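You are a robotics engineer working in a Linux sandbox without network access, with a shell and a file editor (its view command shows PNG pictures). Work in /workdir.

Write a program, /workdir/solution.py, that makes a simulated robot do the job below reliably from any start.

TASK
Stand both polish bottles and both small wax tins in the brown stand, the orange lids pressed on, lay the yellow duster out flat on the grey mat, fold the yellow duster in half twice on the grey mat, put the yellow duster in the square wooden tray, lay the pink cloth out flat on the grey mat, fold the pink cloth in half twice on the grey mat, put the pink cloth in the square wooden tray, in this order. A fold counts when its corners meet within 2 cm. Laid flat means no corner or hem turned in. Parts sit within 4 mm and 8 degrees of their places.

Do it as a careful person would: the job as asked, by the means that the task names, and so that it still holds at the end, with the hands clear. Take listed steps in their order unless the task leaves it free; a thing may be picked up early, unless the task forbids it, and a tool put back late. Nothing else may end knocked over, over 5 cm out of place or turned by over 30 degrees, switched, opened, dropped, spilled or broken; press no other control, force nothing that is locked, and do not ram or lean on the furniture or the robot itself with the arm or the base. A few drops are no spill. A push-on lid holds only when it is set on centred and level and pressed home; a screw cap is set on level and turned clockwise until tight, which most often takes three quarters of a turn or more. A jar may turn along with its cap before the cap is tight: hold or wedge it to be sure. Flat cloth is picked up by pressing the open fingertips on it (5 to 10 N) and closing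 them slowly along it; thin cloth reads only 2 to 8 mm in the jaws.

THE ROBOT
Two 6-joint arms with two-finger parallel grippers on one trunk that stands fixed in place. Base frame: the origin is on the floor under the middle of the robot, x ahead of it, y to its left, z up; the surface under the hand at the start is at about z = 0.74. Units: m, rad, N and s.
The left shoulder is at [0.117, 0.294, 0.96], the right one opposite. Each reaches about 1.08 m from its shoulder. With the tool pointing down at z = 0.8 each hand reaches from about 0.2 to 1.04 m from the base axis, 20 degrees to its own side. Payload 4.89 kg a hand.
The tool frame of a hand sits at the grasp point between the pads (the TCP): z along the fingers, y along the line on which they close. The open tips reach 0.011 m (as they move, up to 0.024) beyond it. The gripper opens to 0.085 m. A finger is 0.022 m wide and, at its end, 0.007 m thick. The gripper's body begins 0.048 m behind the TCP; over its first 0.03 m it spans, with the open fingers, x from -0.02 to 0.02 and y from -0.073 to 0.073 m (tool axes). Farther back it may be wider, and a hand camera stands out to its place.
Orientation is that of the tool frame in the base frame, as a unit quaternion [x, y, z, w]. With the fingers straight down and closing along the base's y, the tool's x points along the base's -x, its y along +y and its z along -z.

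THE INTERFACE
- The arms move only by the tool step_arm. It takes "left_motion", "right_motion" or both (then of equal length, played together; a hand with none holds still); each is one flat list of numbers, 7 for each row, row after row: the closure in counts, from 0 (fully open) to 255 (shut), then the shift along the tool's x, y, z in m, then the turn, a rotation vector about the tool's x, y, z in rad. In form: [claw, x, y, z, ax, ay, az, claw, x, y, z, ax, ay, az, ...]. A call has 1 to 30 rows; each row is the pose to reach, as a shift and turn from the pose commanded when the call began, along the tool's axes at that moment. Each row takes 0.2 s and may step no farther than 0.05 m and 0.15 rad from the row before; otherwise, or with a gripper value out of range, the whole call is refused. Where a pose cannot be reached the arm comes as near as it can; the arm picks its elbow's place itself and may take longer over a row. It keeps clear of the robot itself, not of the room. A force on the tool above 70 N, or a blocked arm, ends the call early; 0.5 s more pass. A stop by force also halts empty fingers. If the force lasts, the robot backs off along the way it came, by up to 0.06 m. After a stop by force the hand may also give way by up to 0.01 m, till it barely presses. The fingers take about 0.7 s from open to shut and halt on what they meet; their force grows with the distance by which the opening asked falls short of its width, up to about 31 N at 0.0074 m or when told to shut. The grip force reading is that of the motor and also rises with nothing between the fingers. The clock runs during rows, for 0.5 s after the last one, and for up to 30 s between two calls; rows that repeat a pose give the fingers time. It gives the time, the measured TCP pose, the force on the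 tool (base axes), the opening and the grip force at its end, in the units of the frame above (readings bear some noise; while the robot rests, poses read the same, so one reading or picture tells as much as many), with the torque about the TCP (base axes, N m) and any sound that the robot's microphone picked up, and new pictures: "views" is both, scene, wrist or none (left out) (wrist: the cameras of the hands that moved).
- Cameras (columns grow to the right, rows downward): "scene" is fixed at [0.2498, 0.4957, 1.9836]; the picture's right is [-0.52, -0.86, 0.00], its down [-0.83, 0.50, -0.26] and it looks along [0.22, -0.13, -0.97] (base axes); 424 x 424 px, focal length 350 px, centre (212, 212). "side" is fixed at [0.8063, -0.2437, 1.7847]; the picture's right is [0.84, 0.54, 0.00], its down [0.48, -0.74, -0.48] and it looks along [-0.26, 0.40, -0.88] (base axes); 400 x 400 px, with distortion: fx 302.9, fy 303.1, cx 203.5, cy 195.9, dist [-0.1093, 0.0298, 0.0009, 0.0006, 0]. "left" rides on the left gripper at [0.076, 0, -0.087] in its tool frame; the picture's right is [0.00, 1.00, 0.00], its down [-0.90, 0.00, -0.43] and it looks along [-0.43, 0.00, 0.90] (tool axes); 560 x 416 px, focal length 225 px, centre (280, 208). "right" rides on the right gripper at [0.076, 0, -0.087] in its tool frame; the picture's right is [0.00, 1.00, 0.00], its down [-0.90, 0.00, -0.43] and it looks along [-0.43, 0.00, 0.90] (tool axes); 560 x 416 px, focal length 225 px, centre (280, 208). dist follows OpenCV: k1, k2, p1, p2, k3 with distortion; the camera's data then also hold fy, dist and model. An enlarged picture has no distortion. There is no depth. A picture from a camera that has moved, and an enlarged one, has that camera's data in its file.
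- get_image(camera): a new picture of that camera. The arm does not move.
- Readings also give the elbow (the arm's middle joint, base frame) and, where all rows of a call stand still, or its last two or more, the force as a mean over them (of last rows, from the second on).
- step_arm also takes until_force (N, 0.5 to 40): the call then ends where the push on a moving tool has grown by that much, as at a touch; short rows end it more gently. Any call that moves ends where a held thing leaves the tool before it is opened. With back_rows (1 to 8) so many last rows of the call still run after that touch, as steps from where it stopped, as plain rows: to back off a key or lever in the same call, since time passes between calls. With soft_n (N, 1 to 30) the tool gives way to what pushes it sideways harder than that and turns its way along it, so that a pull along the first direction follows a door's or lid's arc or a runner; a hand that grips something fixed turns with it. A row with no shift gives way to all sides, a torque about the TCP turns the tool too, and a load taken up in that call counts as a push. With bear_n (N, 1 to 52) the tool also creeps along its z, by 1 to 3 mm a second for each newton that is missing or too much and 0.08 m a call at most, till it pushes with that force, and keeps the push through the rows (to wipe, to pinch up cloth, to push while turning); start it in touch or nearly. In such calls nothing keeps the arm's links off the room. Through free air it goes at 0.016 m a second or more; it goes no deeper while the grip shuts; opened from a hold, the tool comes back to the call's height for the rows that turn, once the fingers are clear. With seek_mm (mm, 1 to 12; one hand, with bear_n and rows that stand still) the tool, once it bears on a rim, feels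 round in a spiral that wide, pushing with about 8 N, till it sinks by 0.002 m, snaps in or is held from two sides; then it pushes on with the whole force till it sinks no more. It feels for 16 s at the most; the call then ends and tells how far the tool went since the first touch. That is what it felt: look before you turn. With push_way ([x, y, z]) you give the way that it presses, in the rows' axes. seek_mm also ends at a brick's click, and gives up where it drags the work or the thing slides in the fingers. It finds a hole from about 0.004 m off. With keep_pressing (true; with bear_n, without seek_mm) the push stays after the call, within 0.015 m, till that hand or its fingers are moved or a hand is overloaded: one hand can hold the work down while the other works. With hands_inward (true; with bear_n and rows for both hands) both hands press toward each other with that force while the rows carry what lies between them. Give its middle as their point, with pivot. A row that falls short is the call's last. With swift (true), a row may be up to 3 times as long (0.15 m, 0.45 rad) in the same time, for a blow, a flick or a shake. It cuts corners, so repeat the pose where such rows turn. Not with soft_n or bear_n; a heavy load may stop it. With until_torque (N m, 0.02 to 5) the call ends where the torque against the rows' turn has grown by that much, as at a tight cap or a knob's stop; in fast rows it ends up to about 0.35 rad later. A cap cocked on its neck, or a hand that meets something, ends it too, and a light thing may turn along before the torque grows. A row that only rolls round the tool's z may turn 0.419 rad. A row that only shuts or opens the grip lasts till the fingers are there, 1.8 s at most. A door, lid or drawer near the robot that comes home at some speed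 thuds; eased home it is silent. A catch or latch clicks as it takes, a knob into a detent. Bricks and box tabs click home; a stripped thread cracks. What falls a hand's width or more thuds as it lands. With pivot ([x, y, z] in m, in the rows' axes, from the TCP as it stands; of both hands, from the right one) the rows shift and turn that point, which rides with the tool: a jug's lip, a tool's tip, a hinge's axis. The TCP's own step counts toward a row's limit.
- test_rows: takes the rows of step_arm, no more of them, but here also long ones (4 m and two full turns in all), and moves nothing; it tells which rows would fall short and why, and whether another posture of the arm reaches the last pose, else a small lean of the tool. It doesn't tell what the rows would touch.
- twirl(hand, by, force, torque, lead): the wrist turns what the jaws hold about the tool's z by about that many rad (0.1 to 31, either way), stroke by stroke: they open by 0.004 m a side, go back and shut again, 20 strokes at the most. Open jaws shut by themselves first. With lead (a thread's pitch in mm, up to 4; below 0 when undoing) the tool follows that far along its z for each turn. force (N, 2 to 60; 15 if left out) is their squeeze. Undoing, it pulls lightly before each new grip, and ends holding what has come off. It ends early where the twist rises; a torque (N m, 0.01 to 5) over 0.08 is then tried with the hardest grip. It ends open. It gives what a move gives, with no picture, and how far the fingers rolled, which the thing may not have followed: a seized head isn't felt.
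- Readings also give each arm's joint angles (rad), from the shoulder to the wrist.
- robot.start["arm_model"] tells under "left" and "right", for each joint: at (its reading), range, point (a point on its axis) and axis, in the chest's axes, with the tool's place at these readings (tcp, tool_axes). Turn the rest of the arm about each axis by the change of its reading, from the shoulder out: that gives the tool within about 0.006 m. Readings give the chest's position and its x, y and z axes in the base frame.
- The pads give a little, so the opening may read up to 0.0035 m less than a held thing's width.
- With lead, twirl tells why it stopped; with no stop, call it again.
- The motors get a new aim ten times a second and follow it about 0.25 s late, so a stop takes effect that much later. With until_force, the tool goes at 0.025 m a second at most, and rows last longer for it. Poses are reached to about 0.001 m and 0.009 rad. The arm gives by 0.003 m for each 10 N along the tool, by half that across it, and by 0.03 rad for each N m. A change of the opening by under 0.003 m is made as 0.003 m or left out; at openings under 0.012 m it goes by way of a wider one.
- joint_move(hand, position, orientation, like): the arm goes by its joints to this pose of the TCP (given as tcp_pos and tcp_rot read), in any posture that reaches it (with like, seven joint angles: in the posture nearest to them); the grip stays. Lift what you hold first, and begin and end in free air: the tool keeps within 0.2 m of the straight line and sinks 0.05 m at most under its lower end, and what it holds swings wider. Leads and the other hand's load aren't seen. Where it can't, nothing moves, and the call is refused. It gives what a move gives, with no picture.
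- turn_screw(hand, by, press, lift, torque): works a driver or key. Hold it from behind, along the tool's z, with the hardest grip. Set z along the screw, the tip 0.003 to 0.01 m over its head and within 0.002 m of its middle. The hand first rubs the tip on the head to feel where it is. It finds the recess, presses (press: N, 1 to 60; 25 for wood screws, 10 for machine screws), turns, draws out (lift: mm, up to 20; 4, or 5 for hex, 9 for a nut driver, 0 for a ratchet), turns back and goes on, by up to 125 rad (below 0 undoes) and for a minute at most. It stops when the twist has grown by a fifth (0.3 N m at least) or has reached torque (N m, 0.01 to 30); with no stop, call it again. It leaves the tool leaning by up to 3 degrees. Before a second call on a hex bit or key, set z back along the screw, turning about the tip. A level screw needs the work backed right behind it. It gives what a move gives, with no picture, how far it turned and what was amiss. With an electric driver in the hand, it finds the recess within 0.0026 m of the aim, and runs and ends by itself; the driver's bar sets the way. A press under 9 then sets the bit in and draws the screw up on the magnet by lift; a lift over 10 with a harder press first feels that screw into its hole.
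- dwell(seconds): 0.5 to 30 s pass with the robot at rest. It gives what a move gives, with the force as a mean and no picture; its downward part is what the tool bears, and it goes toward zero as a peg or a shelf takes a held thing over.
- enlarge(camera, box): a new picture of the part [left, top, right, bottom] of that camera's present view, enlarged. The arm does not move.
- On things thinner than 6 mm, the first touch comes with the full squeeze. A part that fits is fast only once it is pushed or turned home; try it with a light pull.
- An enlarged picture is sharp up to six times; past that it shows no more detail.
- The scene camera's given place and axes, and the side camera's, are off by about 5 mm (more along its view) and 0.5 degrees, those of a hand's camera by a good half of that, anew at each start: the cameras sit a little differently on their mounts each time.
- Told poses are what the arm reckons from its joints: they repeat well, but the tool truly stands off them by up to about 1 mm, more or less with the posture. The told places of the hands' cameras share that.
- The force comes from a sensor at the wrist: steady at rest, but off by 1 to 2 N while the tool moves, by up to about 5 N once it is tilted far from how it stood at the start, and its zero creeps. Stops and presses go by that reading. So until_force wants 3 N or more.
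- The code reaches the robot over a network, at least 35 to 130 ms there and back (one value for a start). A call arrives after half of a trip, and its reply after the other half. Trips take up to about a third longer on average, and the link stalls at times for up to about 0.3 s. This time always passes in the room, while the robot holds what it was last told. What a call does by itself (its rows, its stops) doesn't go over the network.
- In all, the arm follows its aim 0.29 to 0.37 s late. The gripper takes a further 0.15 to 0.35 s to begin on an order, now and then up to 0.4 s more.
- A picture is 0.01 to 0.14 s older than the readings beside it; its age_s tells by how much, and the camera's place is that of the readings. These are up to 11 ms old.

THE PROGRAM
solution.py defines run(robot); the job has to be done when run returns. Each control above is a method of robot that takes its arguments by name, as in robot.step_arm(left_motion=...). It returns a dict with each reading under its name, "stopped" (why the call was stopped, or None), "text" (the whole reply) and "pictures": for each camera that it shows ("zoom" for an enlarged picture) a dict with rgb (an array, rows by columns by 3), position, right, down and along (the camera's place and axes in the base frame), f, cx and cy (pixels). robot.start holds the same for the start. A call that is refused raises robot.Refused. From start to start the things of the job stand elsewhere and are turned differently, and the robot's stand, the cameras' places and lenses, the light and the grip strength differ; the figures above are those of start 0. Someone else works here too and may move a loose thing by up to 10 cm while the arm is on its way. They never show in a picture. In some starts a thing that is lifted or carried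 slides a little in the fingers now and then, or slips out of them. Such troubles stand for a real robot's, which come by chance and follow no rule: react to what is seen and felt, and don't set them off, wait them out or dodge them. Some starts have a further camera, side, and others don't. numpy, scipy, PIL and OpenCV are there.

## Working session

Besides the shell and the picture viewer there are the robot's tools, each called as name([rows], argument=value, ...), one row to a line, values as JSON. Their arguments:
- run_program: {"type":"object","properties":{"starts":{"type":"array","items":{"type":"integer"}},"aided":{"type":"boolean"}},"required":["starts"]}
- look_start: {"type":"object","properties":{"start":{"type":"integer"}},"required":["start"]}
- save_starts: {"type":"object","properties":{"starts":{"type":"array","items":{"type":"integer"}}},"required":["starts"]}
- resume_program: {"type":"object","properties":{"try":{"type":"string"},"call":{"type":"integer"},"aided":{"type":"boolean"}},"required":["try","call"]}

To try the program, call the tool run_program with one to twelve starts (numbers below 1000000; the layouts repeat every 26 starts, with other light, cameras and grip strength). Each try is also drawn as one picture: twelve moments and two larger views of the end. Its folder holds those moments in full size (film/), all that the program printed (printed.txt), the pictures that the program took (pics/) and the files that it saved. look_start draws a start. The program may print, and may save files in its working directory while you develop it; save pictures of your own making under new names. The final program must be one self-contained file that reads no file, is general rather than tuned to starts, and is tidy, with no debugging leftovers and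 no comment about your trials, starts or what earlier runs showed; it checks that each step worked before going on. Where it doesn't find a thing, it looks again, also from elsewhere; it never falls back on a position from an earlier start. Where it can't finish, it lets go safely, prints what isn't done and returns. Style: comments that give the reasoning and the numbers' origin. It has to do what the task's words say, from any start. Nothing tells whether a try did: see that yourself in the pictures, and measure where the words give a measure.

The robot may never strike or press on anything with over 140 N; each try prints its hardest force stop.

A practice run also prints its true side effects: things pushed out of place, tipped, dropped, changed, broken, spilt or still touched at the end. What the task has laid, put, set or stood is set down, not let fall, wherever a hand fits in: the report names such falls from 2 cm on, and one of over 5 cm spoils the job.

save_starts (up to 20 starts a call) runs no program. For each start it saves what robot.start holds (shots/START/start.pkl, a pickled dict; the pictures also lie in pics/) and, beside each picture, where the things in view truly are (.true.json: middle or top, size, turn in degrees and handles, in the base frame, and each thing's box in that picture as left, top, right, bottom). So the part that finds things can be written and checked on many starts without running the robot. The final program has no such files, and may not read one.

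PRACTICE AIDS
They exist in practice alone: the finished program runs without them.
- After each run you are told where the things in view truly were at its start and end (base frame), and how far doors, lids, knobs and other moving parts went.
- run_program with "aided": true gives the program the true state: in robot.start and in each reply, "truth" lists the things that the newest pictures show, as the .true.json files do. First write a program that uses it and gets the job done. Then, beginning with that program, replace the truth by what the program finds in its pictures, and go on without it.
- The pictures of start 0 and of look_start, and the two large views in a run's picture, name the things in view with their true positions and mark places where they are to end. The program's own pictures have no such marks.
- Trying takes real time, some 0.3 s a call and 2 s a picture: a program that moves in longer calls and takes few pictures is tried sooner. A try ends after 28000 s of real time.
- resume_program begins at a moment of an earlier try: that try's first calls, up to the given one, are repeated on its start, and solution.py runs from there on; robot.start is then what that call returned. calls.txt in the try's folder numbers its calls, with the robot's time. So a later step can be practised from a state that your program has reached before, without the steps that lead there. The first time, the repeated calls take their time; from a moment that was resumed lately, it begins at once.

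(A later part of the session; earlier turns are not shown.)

```bash
cd /workdir && cat src/00_head.py src/10_arms.py src/20_camera.py
```

```text
"""Polish stand and cloth folding for a two-armed robot.

The job: stand two bottles and two tins in the stand and press the lids on; then, for each of two
cloths, lay it flat on the mat, fold it twice and put it in the tray.

Everything is measured with the hand cameras, which are first calibrated on the mat's grain. Each
step is a loop of look, act and look again, so a slip or a moved thing only costs another round.
Lengths are in m, angles in rad, forces in N, all in the base frame unless said otherwise.
"""
import itertools
import pickle  # dev
import time  # dev
from dataclasses import dataclass

import cv2
import numpy as np
from scipy.optimize import least_squares
from scipy.spatial.transform import Rotation

np.set_printoptions(precision=4, suppress=True, linewidth=200)  # dev
_LOG = open('log.txt', 'w')  # dev
_T0 = time.time()  # dev
def note(*a): _LOG.write(' '.join(str(x) for x in a) + '\n'); _LOG.flush()  # dev

LEFT, RIGHT = 'left', 'right'
HANDS = (LEFT, RIGHT)
SIDE = {LEFT: 1, RIGHT: -1}

# The bench, which stands square to the robot. Its place is found anew at each start.
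TABLE_Z = 0.740
MAT_Z = TABLE_Z + 0.002
MAT_HALF = np.array([0.275, 0.25])
BENCH = np.array([[-0.305, -0.585], [0.325, 0.585]])    # its corners, from the middle of the mat
WALLS = BENCH[1] + 0.01             # the back wall and the left wall

JAW = 0.085                         # full opening


class Trouble(Exception):
    """A move or a step did not go as planned; the caller looks again and decides."""


def unit(v):
    return np.asarray(v, float) / (np.linalg.norm(v) + 1e-12)


def way(angle):
    """The level unit vector at this angle from the x axis."""
    return np.array([np.cos(angle), np.sin(angle)])


def bearing(v):
    return np.arctan2(v[1], v[0])


def across(v):
    """v turned a quarter turn to the left."""
    return np.array([-v[1], v[0]])


def wrap(angle, period=2 * np.pi):
    return (angle + period / 2) % period - period / 2


def dist(a, b):
    return float(np.linalg.norm(np.asarray(a) - np.asarray(b)))


# ---------------------------------------------------------------------------------------------
# Arm geometry
#
# A pose is six numbers: x, y, z, yaw, lean_x, lean_y. The tool points down, is turned by yaw and
# then leaned so that the fingers point along the lean vector by its length in rad. At yaw 0 the
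# jaws close along y and the camera is on the robot's side. Straight blends of such poses never
# wind the wrist past its stop, as blends of quaternions might.
# ---------------------------------------------------------------------------------------------
DOWN = np.diag([-1.0, 1.0, -1.0])
# Link lengths, read off robot.start["arm_model"].
SHOULDER = {hand: np.array([0.06, 0.42 * SIDE[hand], 0.96]) for hand in HANDS}
UPPER_ARM, FOREARM, INSET, WRIST, TOOL = 0.425, 0.392, 0.134, 0.0997, 0.2422
SPAN = (0.23, 0.803)    # shoulder to wrist: clear of the shoulder, and 2 % short of a straight arm
ROLL_LIMIT = 2.95       # the last joint stops at 3.05
# Balls (x, y, z, radius; tool axes) that cover fingers, knuckles, body, camera, cable box, wrist.
TOOL_BALLS = np.array([[0, 0, -0.01, 0.022], [0, 0.025, -0.055, 0.03], [0, -0.025, -0.055, 0.03],
                       [0, 0, -0.10, 0.043], [0.085, 0, -0.11, 0.035], [-0.05, 0, -0.11, 0.033],
                       [0, 0, -0.15, 0.045], [0, 0, -0.20, 0.045], [0, 0, -0.242, 0.05],
                       [0, 0, -0.275, 0.045]])


def pose(xy, z, yaw=0.0, lean=(0.0, 0.0)):
    return np.array([xy[0], xy[1], z, yaw, lean[0], lean[1]], float)


def raised(q, by):
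    return q + np.array([0, 0, by, 0, 0, 0])


def at_height(q, z):
    return raised(q, z - q[2])


def frames(poses):
    """The tool's axes (as columns) for each pose."""
    q = np.atleast_2d(poses)
    zero = np.zeros(len(q))
    lean = Rotation.from_rotvec(np.column_stack([q[:, 5], -q[:, 4], zero]))
    return (lean * Rotation.from_rotvec(np.column_stack([zero, zero, q[:, 3]]))).as_matrix() @ DOWN


def heading(hand, xy):
    """Bearing of the arm's plane when its wrist is over xy; the wrist sits INSET off that plane."""
    d = np.asarray(xy)[..., :2] - SHOULDER[hand][:2]
    inset = np.arcsin(np.minimum(1, INSET / np.linalg.norm(d, axis=-1)))
    return np.arctan2(d[..., 1], d[..., 0]) + SIDE[hand] * inset


class Posture:
    """Elbow-up inverse kinematics for a list of poses, with the arm as a chain of balls."""

    def __init__(self, hand, poses):
        q = np.atleast_2d(poses)
        axes = frames(q)
        wrist = q[:, :3] - TOOL * axes[:, :, 2]
        psi = heading(hand, wrist)
        ahead = np.column_stack([np.cos(psi), np.sin(psi), 0 * psi])
        normal = np.column_stack([-np.sin(psi), np.cos(psi), 0 * psi])
        outward = SIDE[hand] * normal
        link = np.cross(axes[:, :, 2], normal)
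        link /= np.linalg.norm(link, axis=1, keepdims=True)
        knuckle = wrist - WRIST * link
        reach = knuckle + INSET * outward - SHOULDER[hand]
        self.span = np.linalg.norm(reach, axis=1)
        roll = np.arctan2(np.sum(np.cross(axes[:, :, 0], link) * axes[:, :, 2], axis=1),
                          -np.sum(link * axes[:, :, 0], axis=1))
        rough = psi - q[:, 3]
        self.roll = rough + wrap(roll - rough)

        bend = (UPPER_ARM ** 2 + self.span ** 2 - FOREARM ** 2) / (2 * UPPER_ARM * self.span)
        rise = np.arctan2(reach[:, 2], np.sum(reach * ahead, axis=1)) + np.arccos(np.clip(bend, -1, 1))
        upper = UPPER_ARM * (np.cos(rise)[:, None] * ahead + np.sin(rise)[:, None] * [0, 0, 1])
        elbow = SHOULDER[hand] + upper
        balls = [(q[:, :3] + axes @ b[:3], b[3]) for b in TOOL_BALLS]
        balls += [(wrist - t * link, 0.047) for t in (0.05, 0.1, 0.125)]
        balls += [(knuckle + t * outward, 0.047) for t in (0.06, 0.12, 0.16)]
        balls += [(elbow + t * (reach - upper), 0.047) for t in (0.17, 0.33, 0.5, 0.67, 0.83)]
        balls += [(elbow - t * outward, 0.068) for t in (0.0, 0.08, 0.15)]
        balls += [(elbow - INSET * outward - t * upper, 0.062) for t in (0.2, 0.4, 0.6, 0.8, 1.0)]
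        self.centres = np.stack([b[0] for b in balls], axis=1)
        self.radii = np.array([b[1] for b in balls])

    def in_reach(self):
        return (self.span > SPAN[0]) & (self.span < SPAN[1]) & (np.abs(self.roll) < ROLL_LIMIT)

    def room(self, corner):
        """Clearance to the two walls that meet at corner and, fingers aside, to the bench."""
        walls = corner - self.centres[:, :, :2] - self.radii[:, None]
        bench = self.centres[:, 3:, 2] - self.radii[3:] - TABLE_Z
        return np.minimum(walls.min(axis=(1, 2)), bench.min(axis=1))

    def gap_to(self, other):
        """Clearance to the other arm, pose by pose (either may hold a single pose)."""
        d = np.linalg.norm(self.centres[:, :, None] - other.centres[:, None], axis=-1)
        return (d - self.radii[:, None] - other.radii).min(axis=(1, 2))


def backed(poses, by):
    """The poses drawn back along the fingers: from where the tips are to be to where the TCP is."""
    q = np.array(poses, float)
    q[..., :3] -= by * frames(q)[:, :, 2].reshape(q[..., :3].shape)
    return q


def within_reach(hand, poses, back=0.0):
    """The poses, each leaned along the arm by the least angle that brings it into reach.

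    With back, they give a point that far beyond the TCP, and the TCP's poses are returned.
    """
    q = np.array(np.atleast_2d(poses), float)
    ahead = way(heading(hand, q)).T
    for _ in range(45):
        span = Posture(hand, backed(q, back)).span
        step = 0.02 * ((span > SPAN[1] - 0.003).astype(float) - (span < SPAN[0] + 0.003))
        if not step.any():
            break
        q[:, 4:6] += step[:, None] * ahead
    return backed(q if np.ndim(poses) == 2 else q[0], back)


def blend(paths, step=0.045):
    """Fills in waypoints, for all hands alike, till each step is short enough for one row."""
    paths = {hand: np.array(path, float) for hand, path in paths.items()}
    dense = {hand: [] for hand in paths}
    for i in range(1, len(next(iter(paths.values())))):
        count = 1
        for path in paths.values():
            d = path[i] - path[i - 1]
            turn = abs(d[3]) + np.hypot(d[4], d[5])
            count = max(count, int(np.ceil(max(np.linalg.norm(d[:3]) / step, turn / 0.14))))
        for hand, path in paths.items():
            dense[hand] += list(np.linspace(path[i - 1], path[i], count + 1)[1:])
    return {hand: np.array(rows) for hand, rows in dense.items()}



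def thin_out(path, step):
    """Waypoints along the same path, evenly spaced; a radian of turn counts as 0.15 m."""
    path = np.array(path)
    run = np.r_[0, np.cumsum(np.linalg.norm(np.diff(path[:, :4], axis=0) * [1, 1, 1, 0.15], axis=1))]
    marks = np.linspace(0, run[-1], int(run[-1] / step) + 2)
    return np.column_stack([np.interp(marks, run, column) for column in path.T])

# ---------------------------------------------------------------------------------------------
# Pictures
# ---------------------------------------------------------------------------------------------
CAMERA_AT = np.array([0.076, 0, -0.087])                                # in the tool's axes
CAMERA_AXES = np.array([[0, 1, 0], [-0.903, 0, -0.43], [-0.43, 0, 0.903]])  # right, down, along
CLEAR_SIGHT = np.array([-0.14, 0, 0.99])    # meets the bench midway in the view above the fingers


class View:
    """A picture with its camera. mount corrects a hand camera: turn and shift in its own axes."""

    def __init__(self, picture, mount=None):
        self.picture = picture
        self.rgb = picture['rgb']
        self.on_hand = mount is not None
        self.axes = np.array([picture['right'], picture['down'], picture['along']], float)
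        self.place = np.array(picture['position'], float)
        if self.on_hand:
            self.place = self.place + mount[3:] @ self.axes
            self.axes = Rotation.from_rotvec(mount[:3]).as_matrix() @ self.axes
        # The told centre counts from the picture's edge, array indices from a pixel's middle.
        self.lens = np.array([[picture['f'], 0, picture['cx'] - 0.5],
                              [0, picture.get('fy', picture['f']), picture['cy'] - 0.5], [0, 0, 1]])

    def pixel(self, points):
        h = (np.asarray(points) - self.place) @ (self.lens @ self.axes).T
        return h[..., :2] / h[..., 2:]

    def ray(self, pixels):
        pixels = np.asarray(pixels, float)
        h = np.concatenate([pixels, np.ones(pixels.shape[:-1] + (1,))], axis=-1)
        return h @ np.linalg.inv(self.lens @ self.axes).T

    def ground(self, pixels, z):
        """Where the pixels' rays meet the level z (x and y only)."""
        d = self.ray(pixels)
        return self.place[:2] + d[..., :2] * (z - self.place[2]) / d[..., 2:]

    def free(self):
        """1 where the hand's own open fingers cannot be in the picture."""
        v, u = np.indices(self.rgb.shape[:2])
        x = np.abs(u - self.lens[0, 2]) / self.lens[0, 0]
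        y = (v - self.lens[1, 2]) / self.lens[1, 1]
        free = (y < 0.13) | ((x < 0.26) & (y < 0.62)) | ((x > 0.64) & (y < 0.40))
        return (free | (not self.on_hand)).astype(np.float32)

    def chroma(self, grey=(100, 100, 100)):
        """log(R/G), log(B/G) and log(G), each against the given grey: free of cast and exposure."""
        log = np.log((cv2.GaussianBlur(self.rgb.astype(np.float32), (0, 0), 0.7) + 2)
                     / (np.asarray(grey, np.float32) + 2))
        return log[..., 0] - log[..., 1], log[..., 2] - log[..., 1], log[..., 1]

    def grain(self, coarse=3.0):
        """Fine texture at even contrast, with shadows and shading taken out."""
        g = cv2.GaussianBlur(np.log(self.rgb.astype(np.float32).sum(axis=2) + 10), (0, 0), 0.7)
        g -= cv2.GaussianBlur(g, (0, 0), coarse)
        return g / np.sqrt(cv2.GaussianBlur(g * g, (0, 0), coarse) + 1e-5)


class Grid:
    """A map of part of the bench: columns run along x, rows along y."""

    def __init__(self, centre, half, cell):
        self.cell = cell
        self.origin = np.asarray(centre)[:2] - half
        self.size = tuple(int(n) for n in np.ceil(2 * np.broadcast_to(half, 2) / cell))

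    def xy(self, cells):
        return self.origin + self.cell * np.asarray(cells, float)

    def cells(self, xy):
        return (np.asarray(xy) - self.origin) / self.cell

    def points(self):
        return self.xy(np.dstack(np.meshgrid(np.arange(self.size[0]), np.arange(self.size[1]))))

    def draw(self, view, image, z):
        """The view's image as it would lie on the level z, or on a map of heights."""
        if np.ndim(z):
            pixels = view.pixel(np.dstack([self.points(), z])).astype(np.float32)
            return cv2.remap(image, pixels, None, cv2.INTER_LINEAR)
        plane = np.column_stack([[self.cell, 0, 0], [0, self.cell, 0], [*self.origin, z] - view.place])
        return cv2.warpPerspective(image, view.lens @ view.axes @ plane, self.size,
                                   flags=cv2.INTER_LINEAR | cv2.WARP_INVERSE_MAP)

    def read(self, image, xy):
        cells = np.clip(np.round(self.cells(xy)).astype(int), 0, np.array(self.size) - 1)
        return image[cells[..., 1], cells[..., 0]]


def peak_shift(before, top, after):
    """Where a parabola through three samples peaks, in steps from the middle one."""
    return np.clip(0.5 * (before - after) / np.minimum(before - 2 * top + after, -1e-9), -1, 1)


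def find_mat(views):
    """The mat's middle: where a band inside its rim is grey and a band outside is bench green."""
    grid = Grid((0.7, 0.15), np.array([0.7, 0.9]), 0.004)
    inner, band = np.round(MAT_HALF / grid.cell).astype(int), 6
    weight, green = 0, 0
    for view in views:
        red, blue, _ = view.chroma()
        index = np.where(np.abs(red - blue) < 0.3, -(red + blue) / 2, 0)
        seen = grid.draw(view, view.free(), MAT_Z)
        green += seen * grid.draw(view, np.clip(index, 0, 0.15).astype(np.float32), MAT_Z)
        weight += seen
    green = green / np.maximum(weight, 1)

    def box(grow):
        return cv2.boxFilter(green, -1, tuple(int(n) for n in 2 * (inner + grow) + 1), normalize=False,
                             borderType=cv2.BORDER_CONSTANT)

    score = (box(band) - 2 * box(0) + box(-band)) / (4 * band * inner.sum())
    _, best, _, cell = cv2.minMaxLoc(score)
    note('mat', grid.xy(cell), best)  # dev
    # A clean rim scores 0.12; a single green edge elsewhere scores a quarter of that.
    return grid.xy(cell) if best > 0.045 else None


def fit_mount(pictures, mat):
    """The camera's true seat on the hand, from patches of the mat's grain seen in several views.

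    Returns the mount and what is left of the mismatch, or None if too few patches were matched.
    """
    grid = Grid(mat, MAT_HALF - 0.012, 0.0012)
    views = [View(p, np.zeros(6)) for p in pictures]
    maps = [grid.draw(v, v.grain(6.0), MAT_Z) for v in views]
    half, search = 18, 14
    kernel = np.ones((2 * (half + search) + 1,) * 2, np.uint8)
    seen = []
    for view in views:
        red, blue, _ = view.chroma(np.median(grid.draw(view, view.rgb, MAT_Z)[
            grid.draw(view, view.free(), MAT_Z) > 0.5], axis=0))
        bare = view.free() * (np.hypot(red, blue) < 0.15)
        seen.append(cv2.erode(grid.draw(view, bare, MAT_Z), kernel, borderValue=0) > 0.3)
    matches = []
    for a, b in itertools.combinations(range(len(views)), 2):
        here, there = [], []
        for row, col in np.argwhere((seen[a] & seen[b])[::24, ::24]) * 24:
            far = half + search
            fit = cv2.matchTemplate(maps[b][row - far:row + far + 1, col - far:col + far + 1],
                                    maps[a][row - half:row + half + 1, col - half:col + half + 1],
                                    cv2.TM_CCOEFF_NORMED)
            _, best, _, (u, v) = cv2.minMaxLoc(fit)
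            if best > 0.35 and 0 < u < 2 * search and 0 < v < 2 * search:
                here.append((col, row, 0))
                there.append((col + u - search + peak_shift(*fit[v, u - 1:u + 2]),
                              row + v - search + peak_shift(*fit[v - 1:v + 2, u]), 0))
        if here:
            ends = [np.array(cells) * grid.cell + [*grid.origin, MAT_Z] for cells in (here, there)]
            matches.append((a, views[a].pixel(ends[0]), b, views[b].pixel(ends[1])))
    if sum(len(m[1]) for m in matches) < 60:
        return None
    spread = np.array([0.005] * 3 + [0.003, 0.003, 0.005])    # the told doubt in the mount

    def mismatch(x):
        seats = [View(p, x * spread) for p in pictures]
        return np.concatenate([(seats[a].ground(here, MAT_Z) - seats[b].ground(there, MAT_Z)).ravel()
                               for a, here, b, there in matches])

    x = least_squares(lambda x: np.r_[mismatch(x) / 0.0005, x], np.zeros(6), loss='soft_l1').x
    note('mount', x * spread * 1000, sum(len(m[1]) for m in matches), np.median(np.abs(mismatch(0 * x))), np.median(np.abs(mismatch(x))))  # dev
    return x * spread, float(np.median(np.abs(mismatch(x))))
```

```bash
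cd /workdir && cat src/30_rig.py
```

```text
# ---------------------------------------------------------------------------------------------
# The robot: moves, looks and what it has learnt about its cameras and the bench
# ---------------------------------------------------------------------------------------------
TRAVEL_Z = 0.93     # the fingertips clear the bottles in the stand (0.84) by 6 cm


class Rig:
    def __init__(self, robot):
        self.robot = robot
        self.state = robot.start
        self.opening = {hand: JAW for hand in HANDS}
        self.mount = {hand: np.zeros(6) for hand in HANDS}
        self.grey = {}      # the mat's colour as each hand's camera sees it
        self.pressed = False
        self.snaps = 0
        self.mat = None
        self.corner = np.array([np.inf, np.inf])    # where the two walls meet

    # ----- readings

    def axes(self, hand):
        return Rotation.from_quat(self.state[hand + '_tcp_rot']).as_matrix()

    def pose(self, hand):
        axes, place = self.axes(hand), np.array(self.state[hand + '_tcp_pos'])
        lean = unit(axes[:2, 2]) * np.arccos(np.clip(-axes[2, 2], -1, 1))
        level = Rotation.from_rotvec([-lean[1], lean[0], 0]).apply(axes[:, 0])
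        # The last joint's reading settles which whole turn the yaw is in.
        rough = heading(hand, place) + SIDE[hand] * self.state[hand + '_joint angles'][6]
        return pose(place, place[2], rough + wrap(bearing(-level) - rough), lean)

    def gap(self, hand):
        return self.state[hand + '_finger_gap']

    def force(self, hand):
        return np.array(self.state.get(hand + '_mean force', self.state[hand + '_wrist_force']))

    def on_bench(self, xy):
        return bool(np.all((BENCH[0] < xy - self.mat) & (xy - self.mat < BENCH[1])))

    # ----- moving

    def clearance(self, paths):
        """The least room to walls, bench and other arm along dense paths; below 0 if out of reach."""
        arms = {hand: Posture(hand, paths.get(hand, self.pose(hand))) for hand in HANDS}
        if not all(arms[hand].in_reach().all() for hand in paths):
            return -1.0
        return min([arms[LEFT].gap_to(arms[RIGHT]).min()]
                   + [arms[hand].room(self.corner).min() for hand in paths])

    def move(self, paths, gap=None, step=0.045, hold=0, **options):
        """Takes each hand through its waypoints and returns why it stopped, if asked to stop.

        A waypoint is a pose, or a pose with the opening as a seventh number. gap is an opening to
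        go to on the way to the first waypoint, hold a number of rows to stand still at the end.
        """
        full = {}
        for hand, path in paths.items():
            full[hand] = [np.r_[self.pose(hand), self.opening[hand]]]
            for q in np.atleast_2d(path) if np.ndim(path[0]) == 0 else path:
                opening = q[6] if len(q) > 6 else full[hand][-1][6] if gap is None else gap
                full[hand].append(np.r_[q[:6], opening])
            full[hand] += full[hand][-1:] * hold
        rows = blend(full, step)
        while len(next(iter(rows.values()))):
            ends = {hand: rows[hand][:30][-1] for hand in rows}
            shift = max(dist(self.pose(hand)[:3], ends[hand][:3]) for hand in rows)
            motions = {hand + '_motion': self._rows(hand, rows[hand][:30]) for hand in rows}
            try:
                self.state = self.robot.step_arm(**motions, **options)
            except self.robot.Refused as refusal:
                raise Trouble(str(refusal)) from refusal
            ex = [l for l in self.state['text'].split('\n') if not l.startswith(('time', 'left_', 'right_', 'chest', 'left joints', 'right joints', 'pictures')) and 'changed by as much' not in l]  # dev
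            if ex: note('  !!', self.state['time'], ex)  # dev
            self.opening.update({hand: ends[hand][6] for hand in rows})
            self.snaps += any('snap' in line for line in self.state['text'].split('\n') if 'heard' in line)
            stopped = self.state['stopped']
            if stopped and 'as much as was asked' in stopped:
                return stopped
            if stopped:
                raise Trouble(stopped)
            # A press leaves the hand's aim up to 2 cm under its place, so the next lift ends low.
            limit = 0.03 if self.pressed else 0.012
            self.pressed = 'bear_n' in options or (self.pressed and shift < 0.01)
            if not self.pressed and any(dist(self.pose(hand)[:3], ends[hand][:3]) > limit for hand in rows):
                raise Trouble('a hand fell short of its pose')
            rest = {hand: [np.r_[self.pose(hand), self.opening[hand]], *rows[hand][30:]] for hand in rows}
            rows = blend(rest, 0.049)
        return None

    def _rows(self, hand, poses):
        """Poses as step_arm rows: shifts and turns from the present pose, in the tool's axes."""
        axes = self.axes(hand)
        shift = (poses[:, :3] - self.state[hand + '_tcp_pos']) @ axes
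        turn = Rotation.from_matrix(axes.T @ frames(poses)).as_rotvec()
        closure = np.clip(255 * (1 - poses[:, 6] / JAW), 0, 255)
        return np.column_stack([closure, shift, turn]).ravel().tolist()

    def set_gap(self, hands, gap, **options):
        return self.move({hand: self.pose(hand) for hand in hands}, gap, **options)

    def withdraw(self, goals):
        """Takes empty hands away. Leaving a pressed thing can be told as its loss, which is no matter."""
        try:
            self.move(goals)
        except Trouble:
            self.move(goals)

    def route(self, goals, floor=TRAVEL_Z):
        """Dense paths to the goals that rise to floor first and come down from it last."""
        paths = {}
        for hand, goal in goals.items():
            here = self.pose(hand)
            far = dist(here[:2], goal[:2]) > 0.02 or abs(here[3] - goal[3]) > 0.2
            low = floor if far else 0
            paths[hand] = [here, at_height(here, max(here[2], low)), at_height(goal, max(goal[2], low)), goal]
        dense = blend(paths)
        moving = np.any([np.abs(np.diff(np.vstack([paths[hand][0], dense[hand]]), axis=0)).max(axis=1) > 1e-6
                         for hand in goals], axis=0)
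        moving[-1] = True
        return {hand: within_reach(hand, dense[hand][moving]) for hand in goals}

    def travel(self, goals, gap=None, floor=TRAVEL_Z, hold=0):
        """Free moves to the goals: together if there is room, else in turn, by way of the parks."""
        paths = self.route(goals, floor)
        if self.clearance(paths) < 0.005:
            for hand in (RIGHT, LEFT):
                away = self.route({hand: self.park(hand)})
                if self.clearance(away) > -0.02:
                    self.move(away, step=0.049)
                paths = self.route(goals, floor)
                if self.clearance(paths) >= 0.005:
                    break
            else:
                for hand in goals:
                    paths = self.route({hand: goals[hand]}, floor)
                    if self.clearance(paths) < 0:
                        raise Trouble('no clear way for the %s hand' % hand)
                    self.move(paths, gap, 0.049, hold)
                return
        self.move(paths, gap, 0.049, hold)

    def park(self, hand):
        """A pose high up at the hand's own side of the mat, out of the other's way."""
        xy = np.array([0.5, 0.42 * SIDE[hand]]) if self.mat is None else np.array(
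            [min(self.mat[0] - 0.05, 0.62), self.mat[1] + (0.36 if hand == LEFT else -0.45)])
        return within_reach(hand, pose(xy, 1.05, heading(hand, xy)))

    # ----- looking

    def look(self, hand, box=None):
        """A picture from a hand's camera, enlarged to the pixel box if one is given."""
        if box is None:
            reply = self.robot.get_image(camera=hand)
        else:
            reply = self.robot.enlarge(camera=hand, box=[int(round(n)) for n in box])
        self.truth = reply.get('truth')  # dev
        return View(reply['pictures'][hand if box is None else 'zoom'], self.mount[hand])

    def look_at(self, hand, centre, half, z=MAT_Z):
        """An enlarged picture of the square round centre, from where the hand stands."""
        axes = self.axes(hand)
        camera = axes @ CAMERA_AXES.T
        local = np.array([[centre[0] + dx, centre[1] + dy, z] for dx in (-half, half) for dy in (-half, half)])
        local = (local - self.state[hand + '_tcp_pos'] - axes @ CAMERA_AT) @ camera
        told = self.robot.start['pictures'][hand] if 'pictures' in self.robot.start else self.look(hand).picture
        pixels = told['f'] * local[:, :2] / np.maximum(local[:, 2:], 0.02) + [told['cx'], told['cy']]
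        size = np.array(told['rgb'].shape[1::-1])
        low = np.clip(pixels.min(axis=0), 0, size - 60)
        return self.look(hand, [*low, *np.clip(pixels.max(axis=0), low + 60, size)])

    def vantage(self, hand, centre, height, yaw=0.0, offset=(0, 0)):
        """The pose that puts the camera this high over centre, which it sees above the fingers.
        Near a wall the hand keeps off and looks on from the side."""
        q = pose(centre, MAT_Z + height - 0.087, yaw)
        for _ in range(4):
            axes = frames(q)[0]
            sight = axes @ CLEAR_SIGHT
            camera = np.r_[centre + np.asarray(offset), MAT_Z] + sight * height / sight[2]
            goal = np.r_[camera - axes @ CAMERA_AT, q[3:]]
            reached = within_reach(hand, goal)
            q = np.r_[goal[:4], (goal[4:] + reached[4:]) / 2]
        for _ in range(4):
            arm = Posture(hand, reached)
            room = (self.corner - arm.centres[0, :, :2] - arm.radii[:, None]).min(axis=0)
            reached[:2] -= np.clip(0.02 - room, 0, 0.1)
        return within_reach(hand, reached)

    # ----- getting to know the place

    def survey(self):
        """Finds the mat, calibrates both hand cameras on it and takes its grey as their white."""
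        start = self.robot.start['pictures']
        views = [View(start[name], self.mount.get(name)) for name in ('scene', *HANDS) if name in start]
        self.mat = find_mat(views)
        for hand in HANDS:
            if self.mat is None:
                self.travel({hand: raised(self.pose(hand), 0.12)}, JAW, hold=1)
                views.append(self.look(hand))
                self.mat = find_mat(views)
        if self.mat is None:
            raise Trouble('the mat was not found')
        self.corner = self.mat + WALLS
        for hand in HANDS:
            self.travel({h: self.park(h) for h in HANDS if h != hand})
            views = self.calibrate(hand)
            if hand == LEFT:
                self.travel({LEFT: self.vantage(LEFT, self.mat - [0.05, 0], 0.5)}, hold=1)
                closer = find_mat([self.look(LEFT)] + views)
                if closer is not None and dist(closer, self.mat) < 0.04:
                    self.mat, self.corner = closer, closer + WALLS

    def calibrate(self, hand):
        # The part of the mat nearest to the arm, but not so near that the arm is cramped.
        spot = np.clip(SHOULDER[hand][:2] + [0.5, 0], self.mat - MAT_HALF + 0.13, self.mat + MAT_HALF - 0.13)
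        psi = heading(hand, spot)
        # Turns reveal the camera's offset, shifts its roll and height, two heights its tilt.
        stations = [(0.30, -1.2, (0, 0)), (0.20, -0.5, (0, 0.03)), (0.20, 0.5, (0, -0.03)),
                    (0.30, 1.2, (0, 0)), (0.32, 0, (-0.05, 0.07)), (0.32, 0, (-0.05, -0.07))]
        pictures = []
        for _ in range(2):
            for height, turn, offset in stations:
                goal = self.vantage(hand, spot, height, psi + turn, offset)
                if self.clearance({hand: goal}) > 0.01:
                    self.travel({hand: goal}, JAW, floor=0.85, hold=2)
                    pictures.append(self.look(hand).picture)
            fit = fit_mount(pictures, self.mat)
            if fit is not None and fit[1] < 0.0006:
                self.mount[hand] = fit[0]
                break
            spot = spot + 0.05 * unit(self.mat - spot)
        pickle.dump((pictures, self.mat), open('cal_%s.pkl' % hand, 'wb'))  # dev
        views = [View(p, self.mount[hand]) for p in pictures]
        patch = Grid(spot, 0.06, 0.004)
        self.grey[hand] = np.median([patch.draw(v, v.rgb, MAT_Z) for v in views], axis=(0, 1, 2))
        return views
```

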